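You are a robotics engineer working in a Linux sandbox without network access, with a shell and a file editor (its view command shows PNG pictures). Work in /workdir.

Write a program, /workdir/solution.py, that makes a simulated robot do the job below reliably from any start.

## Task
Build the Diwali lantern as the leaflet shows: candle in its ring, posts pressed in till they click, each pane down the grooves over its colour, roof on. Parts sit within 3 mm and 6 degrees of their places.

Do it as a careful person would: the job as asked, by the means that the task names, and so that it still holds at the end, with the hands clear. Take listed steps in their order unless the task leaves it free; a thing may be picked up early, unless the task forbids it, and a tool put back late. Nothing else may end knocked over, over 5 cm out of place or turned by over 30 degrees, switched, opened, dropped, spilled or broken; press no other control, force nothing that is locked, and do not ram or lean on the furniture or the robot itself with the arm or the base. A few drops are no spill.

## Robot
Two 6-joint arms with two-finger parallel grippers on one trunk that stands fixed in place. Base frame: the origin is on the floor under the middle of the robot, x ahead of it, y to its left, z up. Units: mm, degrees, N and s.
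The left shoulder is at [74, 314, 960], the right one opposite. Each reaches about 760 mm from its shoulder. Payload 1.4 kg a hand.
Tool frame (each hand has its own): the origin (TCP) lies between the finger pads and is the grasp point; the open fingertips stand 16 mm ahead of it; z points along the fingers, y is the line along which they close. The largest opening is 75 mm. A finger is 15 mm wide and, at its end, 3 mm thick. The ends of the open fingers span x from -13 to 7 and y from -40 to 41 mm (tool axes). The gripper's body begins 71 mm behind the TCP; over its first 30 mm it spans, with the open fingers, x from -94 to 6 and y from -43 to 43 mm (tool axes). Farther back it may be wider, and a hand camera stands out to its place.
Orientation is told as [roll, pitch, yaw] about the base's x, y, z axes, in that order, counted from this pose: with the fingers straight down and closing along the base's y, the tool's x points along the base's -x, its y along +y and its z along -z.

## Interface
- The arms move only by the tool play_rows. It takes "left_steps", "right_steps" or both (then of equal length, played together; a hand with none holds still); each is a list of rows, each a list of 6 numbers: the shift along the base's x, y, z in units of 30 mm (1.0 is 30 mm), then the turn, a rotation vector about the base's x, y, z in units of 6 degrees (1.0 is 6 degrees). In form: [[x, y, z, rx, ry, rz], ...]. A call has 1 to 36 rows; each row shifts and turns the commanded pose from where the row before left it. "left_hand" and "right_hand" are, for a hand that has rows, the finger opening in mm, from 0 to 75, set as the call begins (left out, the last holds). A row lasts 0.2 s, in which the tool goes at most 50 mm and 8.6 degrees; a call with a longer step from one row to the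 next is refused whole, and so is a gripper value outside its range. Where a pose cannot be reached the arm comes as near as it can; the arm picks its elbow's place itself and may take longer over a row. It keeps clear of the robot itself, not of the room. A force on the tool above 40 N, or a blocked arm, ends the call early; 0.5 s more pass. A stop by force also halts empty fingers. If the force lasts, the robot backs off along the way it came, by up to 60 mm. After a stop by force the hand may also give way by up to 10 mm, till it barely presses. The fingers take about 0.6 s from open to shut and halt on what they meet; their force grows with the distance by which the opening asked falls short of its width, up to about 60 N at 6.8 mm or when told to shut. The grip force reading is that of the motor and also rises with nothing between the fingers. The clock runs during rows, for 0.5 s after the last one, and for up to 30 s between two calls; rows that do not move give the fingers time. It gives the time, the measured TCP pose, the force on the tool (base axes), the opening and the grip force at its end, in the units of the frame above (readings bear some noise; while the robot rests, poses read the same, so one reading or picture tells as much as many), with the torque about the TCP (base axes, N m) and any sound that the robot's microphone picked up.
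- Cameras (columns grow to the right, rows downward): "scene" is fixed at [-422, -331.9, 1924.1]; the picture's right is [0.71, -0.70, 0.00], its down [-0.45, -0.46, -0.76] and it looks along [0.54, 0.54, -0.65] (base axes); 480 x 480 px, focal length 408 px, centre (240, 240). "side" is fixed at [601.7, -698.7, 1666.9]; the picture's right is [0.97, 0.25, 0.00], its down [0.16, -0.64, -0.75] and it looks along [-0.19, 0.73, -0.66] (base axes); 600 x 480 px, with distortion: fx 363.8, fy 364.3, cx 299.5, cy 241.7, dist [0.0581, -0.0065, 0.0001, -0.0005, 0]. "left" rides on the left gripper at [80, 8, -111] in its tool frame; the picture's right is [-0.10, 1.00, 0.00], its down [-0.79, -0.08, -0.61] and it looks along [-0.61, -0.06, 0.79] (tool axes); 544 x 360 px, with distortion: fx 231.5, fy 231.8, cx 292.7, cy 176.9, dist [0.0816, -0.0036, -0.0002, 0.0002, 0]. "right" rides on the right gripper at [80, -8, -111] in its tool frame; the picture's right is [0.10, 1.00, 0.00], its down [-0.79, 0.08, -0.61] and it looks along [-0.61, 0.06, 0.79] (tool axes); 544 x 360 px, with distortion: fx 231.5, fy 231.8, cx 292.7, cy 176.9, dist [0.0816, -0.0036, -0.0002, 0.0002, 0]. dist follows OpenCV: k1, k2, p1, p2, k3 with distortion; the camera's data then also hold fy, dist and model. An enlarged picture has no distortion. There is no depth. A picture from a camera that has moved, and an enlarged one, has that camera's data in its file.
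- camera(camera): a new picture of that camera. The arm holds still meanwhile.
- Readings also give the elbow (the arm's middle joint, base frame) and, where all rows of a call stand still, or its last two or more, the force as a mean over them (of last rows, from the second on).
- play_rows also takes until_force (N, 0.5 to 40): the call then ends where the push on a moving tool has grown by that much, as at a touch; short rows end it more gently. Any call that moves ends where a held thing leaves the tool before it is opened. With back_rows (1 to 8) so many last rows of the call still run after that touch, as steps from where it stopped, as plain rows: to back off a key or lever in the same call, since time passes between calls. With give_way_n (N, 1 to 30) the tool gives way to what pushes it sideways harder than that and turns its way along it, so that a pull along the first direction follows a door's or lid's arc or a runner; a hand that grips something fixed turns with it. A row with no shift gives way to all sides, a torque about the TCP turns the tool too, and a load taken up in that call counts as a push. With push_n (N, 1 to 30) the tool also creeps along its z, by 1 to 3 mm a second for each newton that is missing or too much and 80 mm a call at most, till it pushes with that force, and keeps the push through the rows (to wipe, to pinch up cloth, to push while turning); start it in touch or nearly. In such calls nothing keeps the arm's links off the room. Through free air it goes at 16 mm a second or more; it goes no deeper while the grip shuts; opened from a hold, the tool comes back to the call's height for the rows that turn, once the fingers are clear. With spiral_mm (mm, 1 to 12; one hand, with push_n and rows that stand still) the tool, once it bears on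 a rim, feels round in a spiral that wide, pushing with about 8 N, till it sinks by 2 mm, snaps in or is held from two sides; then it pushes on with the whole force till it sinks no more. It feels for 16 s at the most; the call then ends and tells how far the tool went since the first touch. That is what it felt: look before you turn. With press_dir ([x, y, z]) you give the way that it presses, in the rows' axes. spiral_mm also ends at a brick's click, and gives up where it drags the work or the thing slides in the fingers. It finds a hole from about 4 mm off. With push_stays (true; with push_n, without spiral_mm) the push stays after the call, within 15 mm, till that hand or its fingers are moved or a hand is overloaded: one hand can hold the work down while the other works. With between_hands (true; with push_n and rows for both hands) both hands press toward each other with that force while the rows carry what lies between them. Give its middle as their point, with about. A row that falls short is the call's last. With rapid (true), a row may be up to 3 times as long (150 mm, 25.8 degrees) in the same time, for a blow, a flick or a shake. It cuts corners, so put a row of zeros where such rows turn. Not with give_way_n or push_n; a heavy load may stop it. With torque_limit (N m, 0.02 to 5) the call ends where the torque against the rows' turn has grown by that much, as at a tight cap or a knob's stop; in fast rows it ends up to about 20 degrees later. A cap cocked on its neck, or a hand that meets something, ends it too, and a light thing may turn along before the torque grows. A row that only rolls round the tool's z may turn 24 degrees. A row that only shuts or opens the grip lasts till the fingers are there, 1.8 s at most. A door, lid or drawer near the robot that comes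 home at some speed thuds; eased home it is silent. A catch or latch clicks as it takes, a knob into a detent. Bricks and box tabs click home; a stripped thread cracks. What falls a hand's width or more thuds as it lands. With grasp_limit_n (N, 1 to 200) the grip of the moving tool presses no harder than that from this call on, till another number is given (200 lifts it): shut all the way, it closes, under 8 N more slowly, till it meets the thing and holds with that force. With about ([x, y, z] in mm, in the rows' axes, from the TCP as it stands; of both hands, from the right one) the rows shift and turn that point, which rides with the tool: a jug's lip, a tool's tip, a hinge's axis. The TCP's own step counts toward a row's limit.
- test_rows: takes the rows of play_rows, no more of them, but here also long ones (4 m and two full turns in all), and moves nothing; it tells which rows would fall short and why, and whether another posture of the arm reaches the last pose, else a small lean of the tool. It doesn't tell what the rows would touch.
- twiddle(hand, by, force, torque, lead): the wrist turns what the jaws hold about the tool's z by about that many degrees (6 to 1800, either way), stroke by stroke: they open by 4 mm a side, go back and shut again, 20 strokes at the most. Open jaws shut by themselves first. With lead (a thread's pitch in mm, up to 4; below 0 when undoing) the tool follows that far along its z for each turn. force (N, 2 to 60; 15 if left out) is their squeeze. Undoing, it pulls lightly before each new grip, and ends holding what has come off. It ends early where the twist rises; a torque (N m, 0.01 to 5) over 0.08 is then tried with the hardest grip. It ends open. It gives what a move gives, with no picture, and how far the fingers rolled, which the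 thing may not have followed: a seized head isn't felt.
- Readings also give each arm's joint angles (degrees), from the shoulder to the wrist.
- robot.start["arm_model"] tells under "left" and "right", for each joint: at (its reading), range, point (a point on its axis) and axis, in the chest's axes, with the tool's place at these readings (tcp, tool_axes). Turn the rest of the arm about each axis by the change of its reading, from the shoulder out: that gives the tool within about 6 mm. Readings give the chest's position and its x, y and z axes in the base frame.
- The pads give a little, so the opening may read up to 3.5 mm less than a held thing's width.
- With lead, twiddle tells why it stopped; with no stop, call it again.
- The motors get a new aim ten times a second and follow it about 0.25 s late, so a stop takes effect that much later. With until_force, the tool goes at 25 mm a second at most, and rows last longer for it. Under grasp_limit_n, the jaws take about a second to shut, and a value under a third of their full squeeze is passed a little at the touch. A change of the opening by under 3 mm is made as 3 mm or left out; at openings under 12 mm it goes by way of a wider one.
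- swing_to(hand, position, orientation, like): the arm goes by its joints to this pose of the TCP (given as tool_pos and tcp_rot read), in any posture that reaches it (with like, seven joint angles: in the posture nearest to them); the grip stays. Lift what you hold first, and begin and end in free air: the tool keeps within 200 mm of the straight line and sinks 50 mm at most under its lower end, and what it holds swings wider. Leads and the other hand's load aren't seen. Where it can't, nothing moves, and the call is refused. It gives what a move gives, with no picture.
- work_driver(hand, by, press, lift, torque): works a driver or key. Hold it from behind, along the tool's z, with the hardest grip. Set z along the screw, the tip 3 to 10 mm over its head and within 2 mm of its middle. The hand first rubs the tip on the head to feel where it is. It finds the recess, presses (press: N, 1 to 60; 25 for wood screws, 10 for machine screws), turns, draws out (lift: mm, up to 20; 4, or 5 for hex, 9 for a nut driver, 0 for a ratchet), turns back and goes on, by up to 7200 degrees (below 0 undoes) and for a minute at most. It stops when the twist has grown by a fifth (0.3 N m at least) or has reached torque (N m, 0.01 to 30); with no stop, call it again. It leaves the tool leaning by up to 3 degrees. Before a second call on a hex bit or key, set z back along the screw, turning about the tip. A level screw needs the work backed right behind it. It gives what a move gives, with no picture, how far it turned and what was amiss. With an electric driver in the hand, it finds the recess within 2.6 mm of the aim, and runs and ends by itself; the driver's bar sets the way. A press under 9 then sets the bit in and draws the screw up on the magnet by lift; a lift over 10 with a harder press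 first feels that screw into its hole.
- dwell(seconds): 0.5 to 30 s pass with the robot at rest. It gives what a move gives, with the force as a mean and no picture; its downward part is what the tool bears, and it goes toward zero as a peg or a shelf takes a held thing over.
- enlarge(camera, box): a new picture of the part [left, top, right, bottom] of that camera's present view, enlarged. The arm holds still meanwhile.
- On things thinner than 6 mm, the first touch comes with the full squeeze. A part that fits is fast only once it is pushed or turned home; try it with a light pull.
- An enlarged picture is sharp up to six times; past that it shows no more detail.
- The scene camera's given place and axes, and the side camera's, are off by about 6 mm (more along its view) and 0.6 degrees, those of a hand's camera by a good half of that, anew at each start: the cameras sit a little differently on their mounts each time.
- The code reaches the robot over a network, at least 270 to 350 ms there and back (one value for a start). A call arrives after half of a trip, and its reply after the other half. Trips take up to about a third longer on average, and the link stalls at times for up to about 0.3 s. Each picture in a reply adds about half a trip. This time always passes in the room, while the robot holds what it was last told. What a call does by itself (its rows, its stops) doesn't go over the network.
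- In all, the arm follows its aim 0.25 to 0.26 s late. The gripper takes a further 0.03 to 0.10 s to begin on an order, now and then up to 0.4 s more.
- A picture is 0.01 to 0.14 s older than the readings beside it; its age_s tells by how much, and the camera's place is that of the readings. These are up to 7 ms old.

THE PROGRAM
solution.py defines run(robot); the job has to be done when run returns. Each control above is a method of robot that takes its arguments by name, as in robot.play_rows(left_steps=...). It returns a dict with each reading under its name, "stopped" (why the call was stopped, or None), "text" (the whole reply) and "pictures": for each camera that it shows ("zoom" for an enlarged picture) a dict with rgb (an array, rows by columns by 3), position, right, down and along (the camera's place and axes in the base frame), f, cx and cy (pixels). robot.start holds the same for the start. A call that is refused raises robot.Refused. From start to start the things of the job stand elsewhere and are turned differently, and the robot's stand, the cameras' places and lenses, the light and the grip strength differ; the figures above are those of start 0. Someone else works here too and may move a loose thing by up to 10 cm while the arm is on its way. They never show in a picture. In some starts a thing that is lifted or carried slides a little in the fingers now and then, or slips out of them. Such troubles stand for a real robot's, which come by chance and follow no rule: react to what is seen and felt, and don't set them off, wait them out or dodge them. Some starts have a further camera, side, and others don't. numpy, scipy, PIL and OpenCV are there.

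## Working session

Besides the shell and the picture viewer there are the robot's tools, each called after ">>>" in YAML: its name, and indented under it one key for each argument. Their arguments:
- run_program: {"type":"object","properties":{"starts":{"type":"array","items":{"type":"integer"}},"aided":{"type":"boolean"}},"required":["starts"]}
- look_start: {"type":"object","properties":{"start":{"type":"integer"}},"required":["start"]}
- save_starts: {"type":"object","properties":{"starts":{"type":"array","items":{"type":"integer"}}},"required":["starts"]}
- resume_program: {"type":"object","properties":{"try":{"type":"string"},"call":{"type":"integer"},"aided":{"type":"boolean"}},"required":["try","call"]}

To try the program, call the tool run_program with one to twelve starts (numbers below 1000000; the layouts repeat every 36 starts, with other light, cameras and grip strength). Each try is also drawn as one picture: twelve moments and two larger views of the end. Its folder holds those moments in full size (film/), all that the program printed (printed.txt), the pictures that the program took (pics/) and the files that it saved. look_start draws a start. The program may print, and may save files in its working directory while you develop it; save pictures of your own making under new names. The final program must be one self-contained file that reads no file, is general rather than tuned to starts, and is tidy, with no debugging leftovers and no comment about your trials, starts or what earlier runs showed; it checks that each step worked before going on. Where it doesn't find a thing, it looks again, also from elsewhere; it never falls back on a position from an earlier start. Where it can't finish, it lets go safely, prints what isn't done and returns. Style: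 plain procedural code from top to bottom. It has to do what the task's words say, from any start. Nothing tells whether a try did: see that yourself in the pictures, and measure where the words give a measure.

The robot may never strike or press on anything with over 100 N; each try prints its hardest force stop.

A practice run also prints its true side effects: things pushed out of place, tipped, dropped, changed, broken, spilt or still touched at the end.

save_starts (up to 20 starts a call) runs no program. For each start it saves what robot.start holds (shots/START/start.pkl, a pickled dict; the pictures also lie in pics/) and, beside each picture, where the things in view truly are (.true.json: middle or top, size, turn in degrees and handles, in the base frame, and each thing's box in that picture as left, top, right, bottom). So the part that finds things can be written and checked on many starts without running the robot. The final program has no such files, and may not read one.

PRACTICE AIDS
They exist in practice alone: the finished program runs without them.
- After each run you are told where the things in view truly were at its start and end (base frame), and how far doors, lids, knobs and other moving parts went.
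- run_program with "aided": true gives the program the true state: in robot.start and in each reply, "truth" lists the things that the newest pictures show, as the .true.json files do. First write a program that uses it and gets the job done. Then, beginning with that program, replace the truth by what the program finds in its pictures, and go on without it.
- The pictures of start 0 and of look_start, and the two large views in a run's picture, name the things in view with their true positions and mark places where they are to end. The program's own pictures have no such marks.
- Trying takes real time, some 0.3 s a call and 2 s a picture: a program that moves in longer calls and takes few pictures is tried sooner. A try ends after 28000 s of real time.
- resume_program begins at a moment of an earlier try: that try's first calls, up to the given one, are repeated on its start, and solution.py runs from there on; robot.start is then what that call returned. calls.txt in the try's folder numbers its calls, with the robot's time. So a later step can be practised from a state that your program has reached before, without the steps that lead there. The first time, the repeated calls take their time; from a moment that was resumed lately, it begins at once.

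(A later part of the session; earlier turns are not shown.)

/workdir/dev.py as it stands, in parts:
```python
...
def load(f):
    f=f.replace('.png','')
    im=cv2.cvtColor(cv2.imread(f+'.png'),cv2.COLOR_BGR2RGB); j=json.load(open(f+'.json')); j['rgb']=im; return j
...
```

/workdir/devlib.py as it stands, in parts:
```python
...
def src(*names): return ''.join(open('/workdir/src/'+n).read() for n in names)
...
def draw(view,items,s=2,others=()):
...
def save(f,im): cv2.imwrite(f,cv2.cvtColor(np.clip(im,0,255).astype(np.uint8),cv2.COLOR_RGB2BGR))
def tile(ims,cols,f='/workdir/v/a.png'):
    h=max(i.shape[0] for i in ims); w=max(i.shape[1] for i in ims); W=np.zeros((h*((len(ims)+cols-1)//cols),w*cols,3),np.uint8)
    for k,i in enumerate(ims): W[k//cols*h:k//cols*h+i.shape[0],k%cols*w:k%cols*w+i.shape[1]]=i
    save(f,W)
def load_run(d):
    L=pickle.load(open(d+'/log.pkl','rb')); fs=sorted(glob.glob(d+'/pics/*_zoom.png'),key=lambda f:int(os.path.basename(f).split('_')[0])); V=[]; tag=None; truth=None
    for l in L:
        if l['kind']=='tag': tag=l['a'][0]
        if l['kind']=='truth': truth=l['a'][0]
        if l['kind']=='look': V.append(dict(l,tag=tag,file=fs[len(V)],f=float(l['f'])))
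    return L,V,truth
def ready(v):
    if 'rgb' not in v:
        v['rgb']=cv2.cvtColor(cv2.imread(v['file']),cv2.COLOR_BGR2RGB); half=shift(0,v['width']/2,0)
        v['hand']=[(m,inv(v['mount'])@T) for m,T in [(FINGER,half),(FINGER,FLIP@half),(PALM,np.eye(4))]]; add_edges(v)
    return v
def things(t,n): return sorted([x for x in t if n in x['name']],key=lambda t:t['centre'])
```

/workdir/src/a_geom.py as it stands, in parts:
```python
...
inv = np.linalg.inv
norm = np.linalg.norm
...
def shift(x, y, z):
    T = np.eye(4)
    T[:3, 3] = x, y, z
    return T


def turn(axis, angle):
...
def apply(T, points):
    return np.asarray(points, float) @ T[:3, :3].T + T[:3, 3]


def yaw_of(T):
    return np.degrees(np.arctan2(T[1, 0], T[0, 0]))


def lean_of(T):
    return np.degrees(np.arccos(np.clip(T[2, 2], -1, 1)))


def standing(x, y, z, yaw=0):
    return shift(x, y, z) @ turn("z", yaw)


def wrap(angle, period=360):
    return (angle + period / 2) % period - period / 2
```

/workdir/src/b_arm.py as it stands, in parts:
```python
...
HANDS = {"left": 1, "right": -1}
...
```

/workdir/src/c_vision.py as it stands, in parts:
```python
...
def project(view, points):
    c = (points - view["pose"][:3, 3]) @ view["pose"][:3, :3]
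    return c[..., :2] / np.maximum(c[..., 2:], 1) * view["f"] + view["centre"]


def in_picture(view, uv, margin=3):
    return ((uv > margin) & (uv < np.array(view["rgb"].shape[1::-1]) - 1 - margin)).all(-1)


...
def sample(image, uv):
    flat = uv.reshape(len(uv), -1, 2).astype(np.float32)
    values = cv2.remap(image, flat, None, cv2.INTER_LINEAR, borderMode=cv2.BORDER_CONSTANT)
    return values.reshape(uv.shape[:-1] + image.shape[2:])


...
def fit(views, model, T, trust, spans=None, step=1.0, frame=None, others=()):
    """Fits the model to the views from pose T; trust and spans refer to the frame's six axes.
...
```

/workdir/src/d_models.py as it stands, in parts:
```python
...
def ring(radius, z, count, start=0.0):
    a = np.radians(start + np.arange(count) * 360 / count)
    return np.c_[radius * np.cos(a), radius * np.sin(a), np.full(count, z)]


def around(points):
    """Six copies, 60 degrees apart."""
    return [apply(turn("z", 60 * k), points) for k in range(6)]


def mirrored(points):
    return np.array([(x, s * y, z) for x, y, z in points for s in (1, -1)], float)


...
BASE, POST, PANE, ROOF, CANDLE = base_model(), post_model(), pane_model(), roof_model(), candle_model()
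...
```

View /workdir/v/a.png

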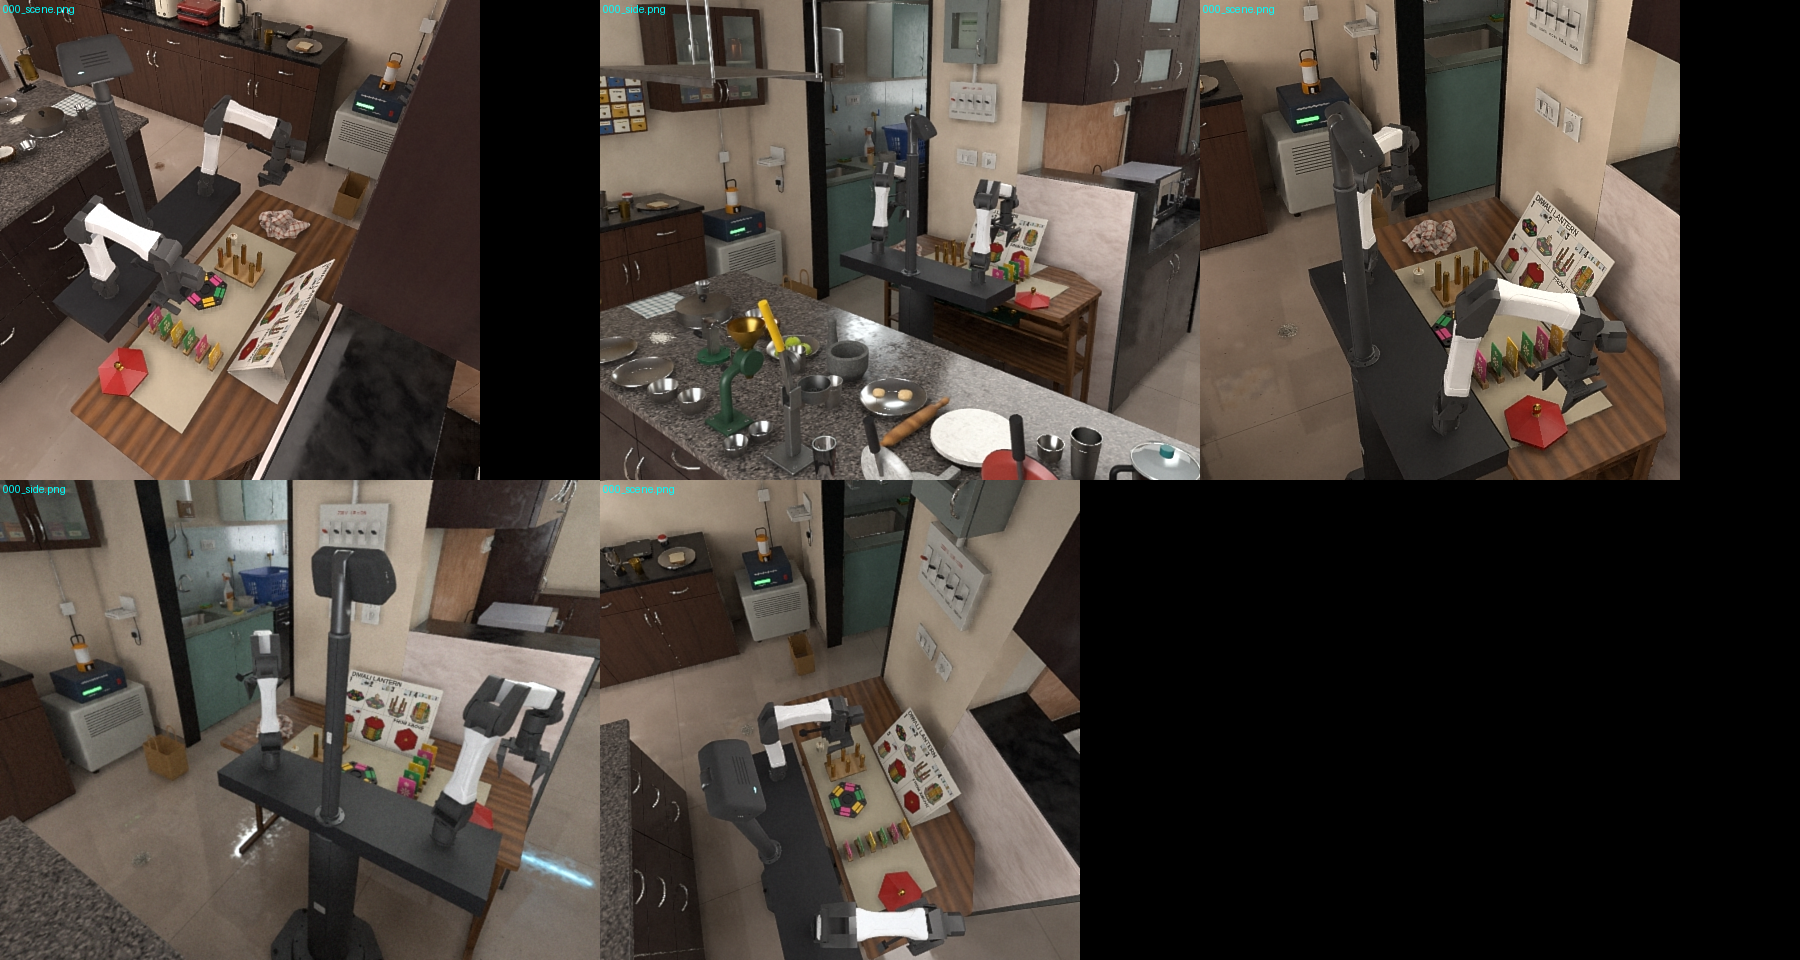

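```bash
cd /workdir && cat > t19.py <<'E'
exec(open('devlib.py').read()); exec(src('a_geom.py','b_arm.py','c_vision.py','d_models.py'))
import time
np.set_printoptions(precision=2,suppress=True,linewidth=220)
out={}
for d in sorted(glob.glob('runs/011*')):
    L,V,t=load_run(d); b=things(t,'base')[0]; B=standing(*b['centre'][:2],767,b['yaw'])
    for h in HANDS:
        o=[];sh=[];cols=[]
        for v in V:
            if v['h']==h and v['tag']=='calib':
                ready(v); best=(0,0,0)
                T,s,cov=fit([v],BASE,B,[15,15,15,4,4,4],[30,30,0,0,0,6],2.5)
                T,s,cov=fit([v],BASE,T,[15,15,15,4,4,4],None,3)
                T,s,cov=fit([v],BASE,T,[15,15,15,4,4,4],None,1)
                v['T']=T; v['share']=s; sh.append(s); v['cov']=cov
                uv=project(v,apply(T,ring(100,-14,60))); uv=uv[in_picture(v,uv)]; board=np.median(sample(v['rgb'],uv),0)
                c=[]
                for k in range(6):
                    uv=project(v,apply(T@turn('z',60*k),[(48,y,0) for y in range(-12,13,4)])); c.append(np.median(sample(v['rgb'],uv),0))
                uv=project(v,apply(T,ring(31,0,20))); dark=np.median(sample(v['rgb'],uv),0)
                cols.append(np.r_[board,dark/board,np.ravel(c[:3]/board)])
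        v=ready([v for v in V if v['h']==h][0])
        f=np.vstack([sample(v['rgb'],project(v,apply(v['pose']@P,[(x,0,z) for z in range(-45,-10,2) for x in range(-20,0,2)]))) for m,P in v['hand'][:2]]).mean(0)
        c=np.median(cols,0)
        print(d[9:],h,np.array(sh),'board',c[:3],c[:3]/c[1],'fing',f/f[1],'grey',v['rgb'].mean((0,1))/v['rgb'][...,1].mean(),'|',c[3:6],c[6:9],c[9:12],c[12:])
    out[d]=[{k:x for k,x in v.items() if k not in('rgb','tensor','field','hand')} for v in V]
pickle.dump(out,open('v/cal2.pkl','wb'))
E
time python3 t19.py
```

```text
start0 left [0.82 0.8  0.98 0.83 0.75] board [155.5 151.  134. ] [1.03 1.   0.89] fing [1.04 1.   0.94] grey [1.09 1.   0.88] | [0.42 0.44 0.52] [0.47 1.06 0.77] [1.32 0.61 1.1 ] [1.4  1.19 0.47]
start0 right [0.22 0.14 0.72 0.17 0.69] board [144.  124.5 102. ] [1.16 1.   0.82] fing [1.19 1.   0.89] grey [1.19 1.   0.86] | [0.36 0.39 0.44] [0.45 1.05 0.75] [1.29 0.53 1.07] [0.31 0.32 0.38]
start11 left [0.8  0.78 0.92 0.8  0.79] board [156. 142. 117.] [1.1  1.   0.82] fing [1.12 1.   0.87] grey [1.17 1.   0.83] | [0.4  0.43 0.5 ] [0.43 1.04 0.74] [1.38 0.63 1.16] [1.47 1.26 0.51]
start11 right [0.19 0.15 0.26 0.13 0.26] board [126.  110.5  83. ] [1.14 1.   0.75] fing [1.21 1.   0.87] grey [1.18 1.   0.85] | [0.42 0.47 0.58] [0.47 1.15 0.84] [1.52 0.63 1.33] [1.63 1.41 0.61]
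start15 left [0.73 0.79 0.89 0.75 0.49] board [144.5 134.  111.5] [1.08 1.   0.83] fing [1.1  1.   0.89] grey [1.14 1.   0.85] | [0.4  0.41 0.49] [0.44 0.99 0.73] [1.29 0.56 1.05] [1.39 1.18 0.48]
start15 right [0.48 0.61 0.77 0.61 0.75] board [126.  126.5 112. ] [1.   1.   0.89] fing [1.01 1.   0.94] grey [1.08 1.   0.91] | [0.4  0.42 0.5 ] [0.41 1.01 0.72] [1.33 0.61 1.1 ] [1.42 1.21 0.47]
start25 left [0.76 0.77 0.89 0.79 0.51] board [142. 131. 108.] [1.08 1.   0.82] fing [1.12 1.   0.84] grey [1.16 1.   0.83] | [0.41 0.43 0.51] [0.52 1.04 0.76] [1.35 0.67 1.14] [1.39 1.22 0.48]
start25 right [0.27 0.17 0.16 0.2  0.17] board [150. 136. 113.] [1.1  1.   0.83] fing [1.14 1.   0.9 ] grey [1.17 1.   0.87] | [0.33 0.35 0.42] [0.36 0.94 0.7 ] [1.34 0.57 1.13] [1.43 1.26 0.39]
start27 left [0.23 0.98 0.33 0.16 0.22] board [127. 126.  92.] [1.01 1.   0.73] fing [1.2  1.   0.83] grey [1.17 1.   0.82] | [0.45 0.45 0.5 ] [0.57 0.55 0.72] [0.79 0.52 0.76] [1.54 1.35 0.43]
start27 right [0.75 0.89 0.96 0.97 0.97] board [140. 132. 116.] [1.06 1.   0.88] fing [1.14 1.   0.93] grey [1.18 1.   0.89] | [0.32 0.34 0.4 ] [0.38 1.05 0.72] [1.38 0.55 1.1 ] [1.47 1.21 0.25]
start29 left [0.97 0.96 0.86 0.97 0.18] board [148.  125.   99.5] [1.18 1.   0.8 ] fing [1.22 1.   0.85] grey [1.25 1.   0.8 ] | [0.42 0.44 0.51] [0.51 1.14 0.83] [1.39 0.71 1.18] [1.44 1.23 0.56]
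start29 right [0.23 0.16 0.88 0.25 0.19] board [122.  106.5  78. ] [1.15 1.   0.73] fing [1.2  1.   0.86] grey [1.24 1.   0.85] | [0.32 0.33 0.43] [0.42 1.14 0.84] [1.25 0.57 1.14] [0.33 0.34 0.42]
start3 left [0.22 0.99 0.95 0.26 0.17] board [126. 120.  96.] [1.05 1.   0.8 ] fing [1.11 1.   0.85] grey [1.13 1.   0.83] | [0.45 0.46 0.54] [0.53 1.08 0.85] [1.35 0.74 1.17] [1.47 1.24 0.55]
start3 right [0.7  0.75 0.83 0.75 0.84] board [142.  132.  106.5] [1.08 1.   0.81] fing [1.12 1.   0.86] grey [1.17 1.   0.83] | [0.31 0.33 0.38] [0.35 1.03 0.69] [1.34 0.53 1.04] [1.43 1.2  0.21]
start7 left [0.77 0.14 0.28 0.23 0.66] board [154.5 121.   92. ] [1.28 1.   0.76] fing [1.38 1.   0.75] grey [1.35 1.   0.77] | [0.52 0.53 0.62] [0.62 1.21 0.95] [1.42 0.7  1.23] [1.46 1.24 0.67]
start7 right [0.81 0.28 0.29 0.26 0.37] board [139. 130. 110.] [1.07 1.   0.85] fing [1.15 1.   0.89] grey [1.17 1.   0.87] | [0.44 0.47 0.55] [0.48 1.09 0.85] [1.36 0.72 1.18] [1.49 1.29 0.43]
real	0m12.290s
user	0m10.720s
sys	0m0.861s
```

```bash
cd /workdir/src && cat > e_find.py <<'E'
# ---------------------------------------------------------------- finding things by colour

HUES = {"pink": (322, 20), "green": (148, 32), "yellow": (48, 13)}


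def ramp(value, low, high):
    return np.clip((value - low) / (high - low), 0, 1)


def colour_maps(view):
    """How much each pixel looks like each colour of the kit; the grey fingers give the white balance."""
    if "maps" in view:
        return view["maps"]
    hsv = cv2.cvtColor(cv2.GaussianBlur(view["rgb"] / view["white"], (0, 0), 0.8).astype(np.float32), cv2.COLOR_RGB2HSV)
    hue, strength, value = hsv[..., 0], hsv[..., 1], hsv[..., 2] / np.percentile(hsv[..., 2], 85)

    def like(middle, width, weakest):
        return ramp(abs(wrap(hue - middle)), width + 5, width - 3) * ramp(strength, weakest - 0.08, weakest + 0.04) * ramp(value, 0.1, 0.2)

    maps = {name: like(*HUES[name], 0.5 if name == "yellow" else 0.35) for name in HUES}
    maps["vivid"] = np.max(list(maps.values()), 0)
    maps["dark"] = ramp(value, 0.72, 0.55) * ramp(strength, 0.45, 0.3)
    maps["red"], maps["gold"], maps["flame"] = like(358, 12, 0.35), like(36, 18, 0.62), like(36, 11, 0.42) * ramp(value, 0.6, 0.8)
    maps["pale"] = ramp(value, 0.55, 0.75) * ramp(strength, 0.3, 0.18)
    maps["bright"] = ramp(value / cv2.medianBlur(hsv[..., 2] / np.percentile(hsv[..., 2], 85), 5), 1.0, 1.1)
    maps["open"] = np.ones(hue.shape, np.float32)
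    for model, T in view["hand"]:
        corners = apply(view["pose"] @ T, model["samples"][:, :3])
        corners = corners[apply(inv(view["pose"]), corners)[:, 2] > 15]
        cv2.fillConvexPoly(maps["open"], cv2.convexHull(project(view, corners).astype(np.int32)), 0)
    view["maps"] = {name: (image * maps["open"]).astype(np.float32) for name, image in maps.items()}
    return view["maps"]


def scan(views, pattern, z, yaws=(0,), step=4.0, apart=30, most=8):
    """The likeliest places for a thing standing at height z, as (score, pose), the best first.

    The pattern lists (colour, wanted or not, points in the thing's frame)."""
    x, y = np.meshgrid(np.arange(170, 720, step), np.arange(-640, 640, step), indexing="ij")
    spots = np.c_[x.ravel(), y.ravel(), np.full(x.size, z)]
    best, best_yaw = np.zeros(len(spots)), np.zeros(len(spots))
    for yaw in yaws:
        logs, weights = np.zeros(len(spots)), np.zeros(len(spots))
        for view in views:
            maps = colour_maps(view)
            first = apply(turn("z", yaw), pattern[0][2])
            tried = np.flatnonzero(in_picture(view, project(view, spots + first.mean(0))))
            score, weight = np.ones(len(tried)), np.ones(len(tried))
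            for colour, wanted, points in pattern:
                live = np.flatnonzero((score > 0.05) & (weight > 0))
                for part in np.array_split(live, len(live) // 20000 + 1) if len(live) else ():
                    uv = project(view, spots[tried[part], None] + apply(turn("z", yaw), points))
                    free = sample(maps["open"], uv).mean(1)
                    share = sample(maps[colour], uv).mean(1) / (free + 1e-6)
                    score[part] *= share if wanted else 1 - 0.7 * share
                    weight[part] = np.minimum(weight[part], ramp(free, 0.55, 0.9))
            logs[tried] += weight * np.sqrt(score)
            weights[tried] += weight
        total = (logs / np.maximum(weights, 1)) ** 2
        best_yaw[total > best] = yaw
        best = np.maximum(best, total)
    best = cv2.GaussianBlur(best.reshape(x.shape), (0, 0), 0.7).ravel()
    found = []
    while len(found) < most and best.max() > 0.1:
        k = best.argmax()
        found.append((best[k], standing(*spots[k], best_yaw[k])))
        best[norm(spots - spots[k], axis=1) < apart] = 0
    return found


def column(heights, y=0):
    return np.array([(0, y, z) for z in heights], float)


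BASE_LOOKS = [("vivid", True, np.vstack(around([(48, -13, 0), (48, 13, 0), (67, -13, 0), (67, 13, 0)]))),
              ("dark", True, np.vstack([ring(r, 0, 6, 30) for r in (30, 52, 78)] + [ring(32, 0, 6)]))]
POST_LOOKS = [("gold", True, column(range(25, 110, 12))), ("gold", True, ring(3, 110, 4)), ("gold", False, ring(19, 112, 10))]
ROOF_LOOKS = [("red", True, np.vstack([ring(76, 16, 6, 30), ring(64, 17, 6), ring(40, 32, 6)])), ("red", False, ring(88, 6, 6))]
CANDLE_LOOKS = [("flame", True, column((48, 51, 54))), ("pale", True, ring(16, 42, 12)), ("flame", False, ring(14, 50, 8)),
                ("red", False, ring(30, 30, 12))]


def pane_looks(colour):
    return [(colour, True, mirrored([(0, 21, z) for z in (75, 88, 101)])), (colour, False, mirrored([(0, 36, z) for z in (75, 88, 101)])),
            (colour, False, mirrored([(0, 15, 119)]))]


def white_of(view):
    """The colour of the fingers in a wide picture, scaled to a mean of one."""
    pad = [(x, 0, z) for z in range(-45, -10, 2) for x in range(-20, 0, 2)]
    colour = np.vstack([sample(view["rgb"], project(view, apply(view["pose"] @ T, pad))) for _, T in view["hand"][:2]]).mean(0)
    return colour / colour.mean()


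def ray_frame(view, point):
    """A frame at the point whose z runs toward the camera."""
    z = view["pose"][:3, 3] - point
    z /= norm(z)
    y = np.cross(z, view["pose"][:3, 0])
    y /= norm(y)
    T = shift(*point)
    T[:3, :3] = np.c_[np.cross(y, z), y, z]
    return T


def find_base(view, heights):
    """The base in one picture, with no idea where it is; None if it is not there."""
    places = [p for z in heights for p in scan([view], BASE_LOOKS, z, range(0, 60, 10), 5.0, most=1)]
    for _, T in sorted(places, key=lambda p: -p[0])[:3]:
        T = fit([view], BASE, T, [15, 15, 30, 4, 4, 6], [6, 6, 24, 0, 0, 6], 2.0, ray_frame(view, T[:3, 3]))[0]
        T, share, _ = fit([view], BASE, T, [15, 15, 15, 4, 4, 4], None, 1.5)
        if share > 0.45 and lean_of(T) < 12:
            return T
    return None


E
cd .. && cat > t20.py <<'E'
exec(open('devlib.py').read()); exec(src('a_geom.py','b_arm.py','c_vision.py','d_models.py','e_find.py'))
import time
np.set_printoptions(precision=2,suppress=True,linewidth=220)
out={}; ims=[]
for d in sorted(glob.glob('runs/011*')):
    L,V,t=load_run(d); b=things(t,'base')[0]; B=standing(*b['centre'][:2],767,b['yaw'])
    for h in HANDS:
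        W=[ready(v) for v in V if v['h']==h]; white=white_of(W[0]); o=[]; t0=time.time()
        for v in W:
            v['white']=white
            if v['tag']=='calib' or v is W[2]:
                T=find_base(v,[767] if v['tag']=='calib' else range(700,850,35))
                if T is None: o.append('none'); ims.append(v['rgb']); continue
                T=T@turn('z',60*round((b['yaw']-yaw_of(T))/60)); v['T'],s,v['cov']=fit([v],BASE,T,[15,15,15,4,4,4]); o.append('%.2f/%.0f'%(s,norm(T[:3,3]-B[:3,3])))
                if d[-2:]=='t0' and v['id']in(4,20): ims.append(draw(v,[(BASE,v['T'])],1.5))
        print(d[9:],h,o,round(time.time()-t0,1))
    out[d]=[{k:x for k,x in v.items() if k not in('rgb','tensor','field','hand','maps')} for v in V]
pickle.dump(out,open('v/cal2.pkl','wb')); tile(ims,2)
E
time python3 t20.py
```

```text
start0 left ['0.89/13', '0.82/9', '0.80/11', '0.98/11', '0.83/9', '0.75/6'] 2.3
start0 right ['none', 'none', 'none', '0.72/30', 'none', '0.69/29'] 3.2
start11 left ['0.83/20', '0.80/10', '0.78/9', '0.92/11', '0.80/11', '0.79/13'] 2.9
start11 right ['0.82/29', '0.59/22', 'none', '0.89/31', 'none', 'none'] 2.8
start15 left ['none', '0.73/16', '0.79/17', '0.89/22', '0.75/20', 'none'] 1.8
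start15 right ['0.68/26', '0.48/14', '0.61/16', '0.77/19', '0.61/17', '0.75/18'] 1.8
start25 left ['none', '0.76/9', '0.77/8', '0.89/9', '0.79/9', 'none'] 2.0
start25 right ['none', 'none', 'none', 'none', 'none', 'none'] 2.3
start27 left ['0.85/24', '0.90/31', '0.98/26', '0.97/29', 'none', 'none'] 2.7
start27 right ['0.87/11', '0.74/9', '0.89/11', '0.96/10', '0.97/11', '0.97/10'] 4.3
start29 left ['0.87/14', '0.97/12', '0.96/13', '0.86/12', '0.97/12', '0.72/16'] 2.5
start29 right ['0.75/29', '0.66/26', 'none', '0.88/32', 'none', '0.91/33'] 1.8
start3 left ['0.86/24', '0.98/25', '0.99/27', '0.95/22', '0.91/27', '0.67/19'] 2.1
start3 right ['0.57/11', '0.70/9', '0.75/6', '0.83/9', '0.75/7', '0.84/9'] 2.5
start7 left ['none', '0.77/30', 'none', '0.92/30', 'none', 'none'] 2.9
start7 right ['0.80/16', '0.81/16', 'none', '0.90/19', '0.78/24', '0.91/20'] 3.0
real	0m47.977s
user	0m41.761s
sys	0m3.619s
```

View /workdir/v/a.png

```text
read_image /workdir/v/a.png failed: ret.returncode=1, ret.stderr=b'convert: the picture is 1632x7518 pixels; each side may be at most 4096\n'
```

```bash
cd /workdir && cat > t21.py <<'E'
exec(open('devlib.py').read()); exec(src('a_geom.py','b_arm.py','c_vision.py','d_models.py','e_find.py'))
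out=pickle.load(open('v/cal2.pkl','rb')); ims=[]
for d,V in out.items():
    L,V2,t=load_run(d); b=things(t,'base')[0]; B=standing(*b['centre'][:2],767,b['yaw'])
    for v in V:
        if v['tag']=='calib' and 'T' not in v and len(ims)<14: ims.append(draw(ready(v),[(BASE,B,(255,255,255))],.75))
v=ready(out['runs/011_start0'][4]); tile(ims,4,'v/b.png'); save('v/c.png',draw(v,[(BASE,v['T'])],2))
a,b=cv2.imread('v/b.png'),cv2.imread('v/c.png'); W=np.zeros((a.shape[0]+b.shape[0],a.shape[1],3),np.uint8); W[:a.shape[0]]=a; W[a.shape[0]:,:b.shape[1]]=b; cv2.imwrite('v/a.png',W)
E
python3 t21.py
```

```text
(no output)
```

View /workdir/v/a.png

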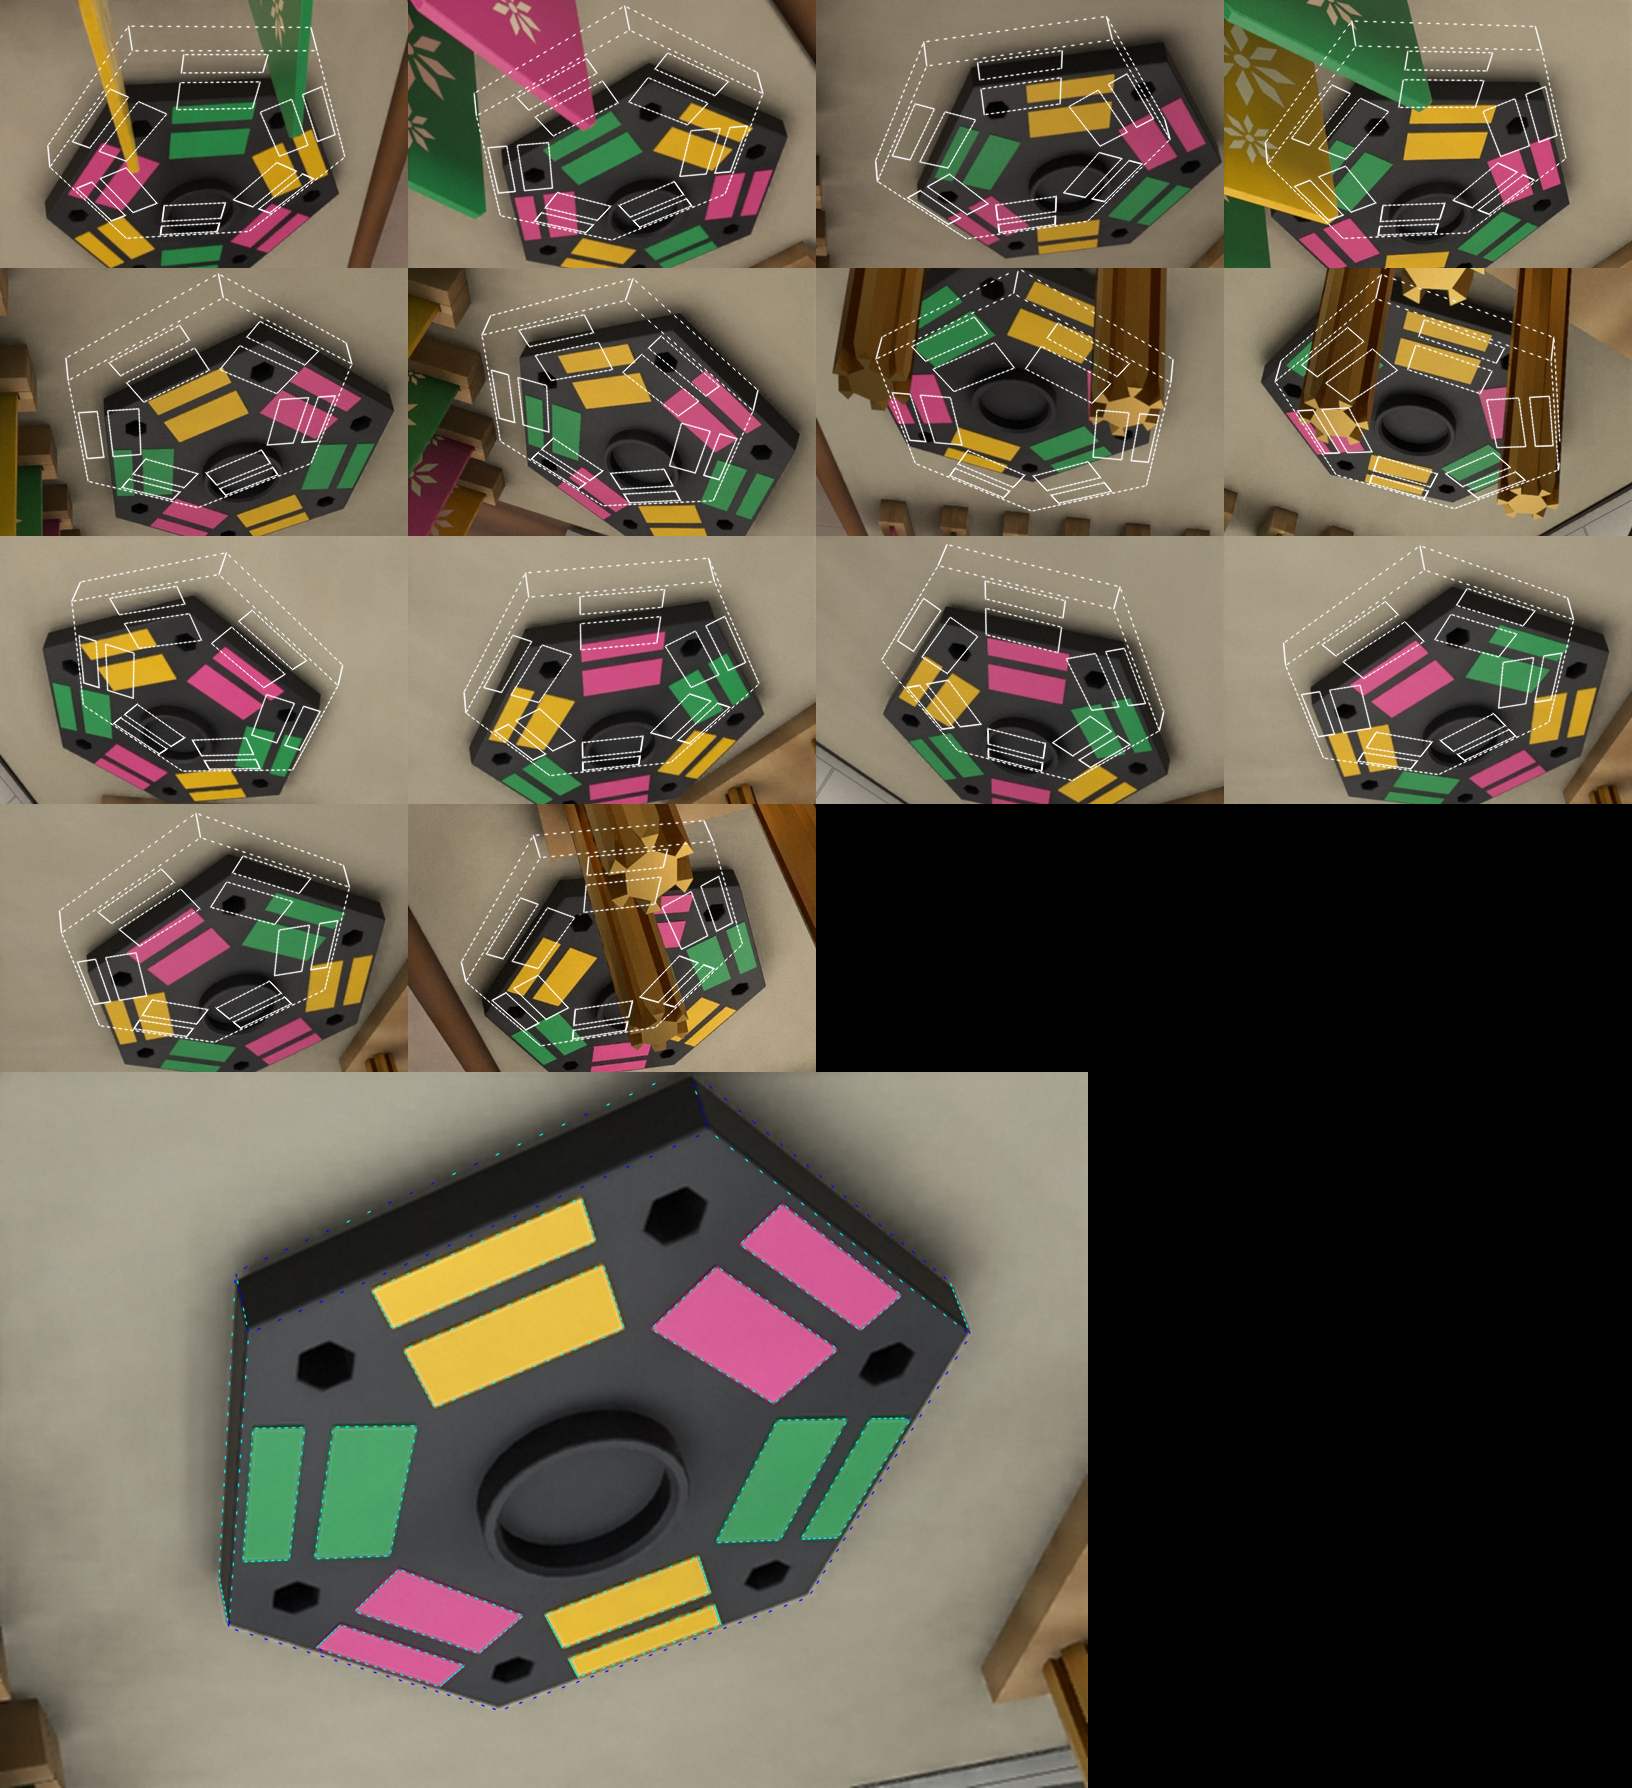

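```bash
cd /workdir && ls -la . src runs | head -120 && wc -l src/*
```

```text
.:
total 172
drwxr-xr-x  8 agent agent 4096 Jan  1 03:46 .
drwxr-xr-x 22 root  root  4096 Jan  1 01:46 ..
-rw-r--r--  1 agent agent 3420 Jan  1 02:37 basefit.py
-rw-r--r--  1 agent agent 1092 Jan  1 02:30 dev.py
-rw-r--r--  1 agent agent 2338 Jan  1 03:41 devlib.py
-rw-r--r--  1 agent agent 1585 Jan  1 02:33 kin.py
-rw-r--r--  1 agent agent  396 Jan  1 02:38 lay.py
-rw-r--r--  1 agent agent 1473 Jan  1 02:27 lib0.py
-rw-r--r--  1 agent agent 2951 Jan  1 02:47 lib1.py
-rw-r--r--  1 agent agent 1731 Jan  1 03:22 lib2.py
-rw-r--r--  1 agent agent  533 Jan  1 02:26 mont.py
-rw-r--r--  1 agent agent 2410 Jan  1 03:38 p1.py
-rw-r--r--  1 agent agent  699 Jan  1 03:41 p2.py
drwxr-xr-x  2 agent agent 4096 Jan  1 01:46 pics
drwxr-xr-x 25 agent agent 4096 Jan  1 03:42 runs
drwxr-xr-x 38 agent agent 4096 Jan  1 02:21 shots
-rw-r--r--  1 agent agent 9542 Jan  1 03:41 solution.py
drwxr-xr-x  2 agent agent 4096 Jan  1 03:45 src
drwxr-xr-x  3 agent agent 4096 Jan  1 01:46 start0
-rw-r--r--  1 agent agent 1092 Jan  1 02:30 t1.py
-rw-r--r--  1 agent agent 1376 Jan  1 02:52 t10.py
-rw-r--r--  1 agent agent  783 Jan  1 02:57 t11.py
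-rw-r--r--  1 agent agent 1127 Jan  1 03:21 t12.py
-rw-r--r--  1 agent agent  888 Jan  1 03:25 t13.py
-rw-r--r--  1 agent agent  781 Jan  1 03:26 t14.py
-rw-r--r--  1 agent agent  630 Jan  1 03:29 t15.py
-rw-r--r--  1 agent agent  865 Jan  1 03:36 t16.py
-rw-r--r--  1 agent agent  354 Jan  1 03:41 t17.py
-rw-r--r--  1 agent agent  576 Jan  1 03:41 t18.py
-rw-r--r--  1 agent agent 1744 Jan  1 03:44 t19.py
-rw-r--r--  1 agent agent 2449 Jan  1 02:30 t2.py
-rw-r--r--  1 agent agent 1150 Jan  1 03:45 t20.py
-rw-r--r--  1 agent agent  685 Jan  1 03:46 t21.py
-rw-r--r--  1 agent agent  805 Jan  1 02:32 t3.py
-rw-r--r--  1 agent agent 1048 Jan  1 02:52 t4.py
-rw-r--r--  1 agent agent  379 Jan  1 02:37 t5.py
-rw-r--r--  1 agent agent 1043 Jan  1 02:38 t6.py
-rw-r--r--  1 agent agent  663 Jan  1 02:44 t7.py
-rw-r--r--  1 agent agent 2210 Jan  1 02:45 t8.py
-rw-r--r--  1 agent agent  763 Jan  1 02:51 t9.py
drwxr-xr-x  2 agent agent 4096 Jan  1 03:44 v

runs:
total 100
drwxr-xr-x 25 agent agent 4096 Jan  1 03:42 .
drwxr-xr-x  8 agent agent 4096 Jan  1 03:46 ..
drwxr-xr-x  4 agent agent 4096 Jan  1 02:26 003_start0
drwxr-xr-x  4 agent agent 4096 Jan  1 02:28 004_start0
drwxr-xr-x  4 agent agent 4096 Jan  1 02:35 005_start0
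drwxr-xr-x  4 agent agent 4096 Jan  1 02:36 005_start4
drwxr-xr-x  4 agent agent 4096 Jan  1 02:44 006_start0
drwxr-xr-x  4 agent agent 4096 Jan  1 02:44 006_start19
drwxr-xr-x  4 agent agent 4096 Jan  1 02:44 006_start26
drwxr-xr-x  4 agent agent 4096 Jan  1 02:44 006_start6
drwxr-xr-x  4 agent agent 4096 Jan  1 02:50 007_start6
drwxr-xr-x  4 agent agent 4096 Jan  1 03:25 008_start19
drwxr-xr-x  4 agent agent 4096 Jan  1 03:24 008_start6
drwxr-xr-x  4 agent agent 4096 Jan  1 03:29 009_start4
drwxr-xr-x  4 agent agent 4096 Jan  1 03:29 009_start6
drwxr-xr-x  4 agent agent 4096 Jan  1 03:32 010_start6
drwxr-xr-x  4 agent agent 4096 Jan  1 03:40 011_start0
drwxr-xr-x  4 agent agent 4096 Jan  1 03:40 011_start11
drwxr-xr-x  4 agent agent 4096 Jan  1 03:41 011_start15
drwxr-xr-x  4 agent agent 4096 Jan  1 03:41 011_start25
drwxr-xr-x  4 agent agent 4096 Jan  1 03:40 011_start27
drwxr-xr-x  4 agent agent 4096 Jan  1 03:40 011_start29
drwxr-xr-x  4 agent agent 4096 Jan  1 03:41 011_start3
drwxr-xr-x  4 agent agent 4096 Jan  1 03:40 011_start7
drwxr-xr-x  4 agent agent 4096 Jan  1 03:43 012_start27

src:
total 52
drwxr-xr-x 2 agent agent 4096 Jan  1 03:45 .
drwxr-xr-x 8 agent agent 4096 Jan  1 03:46 ..
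-rw-r--r-- 1 agent agent 1736 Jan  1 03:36 a_geom.py
-rw-r--r-- 1 agent agent 6603 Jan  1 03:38 b_arm.py
-rw-r--r-- 1 agent agent 9568 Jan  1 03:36 c_vision.py
-rw-r--r-- 1 agent agent 4757 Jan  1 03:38 d_models.py
-rw-r--r-- 1 agent agent 5872 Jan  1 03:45 e_find.py
-rw-r--r-- 1 agent agent  504 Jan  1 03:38 z_dbg.py
   70 src/a_geom.py
  150 src/b_arm.py
  184 src/c_vision.py
   93 src/d_models.py
  116 src/e_find.py
   11 src/z_dbg.py
  624 total
```

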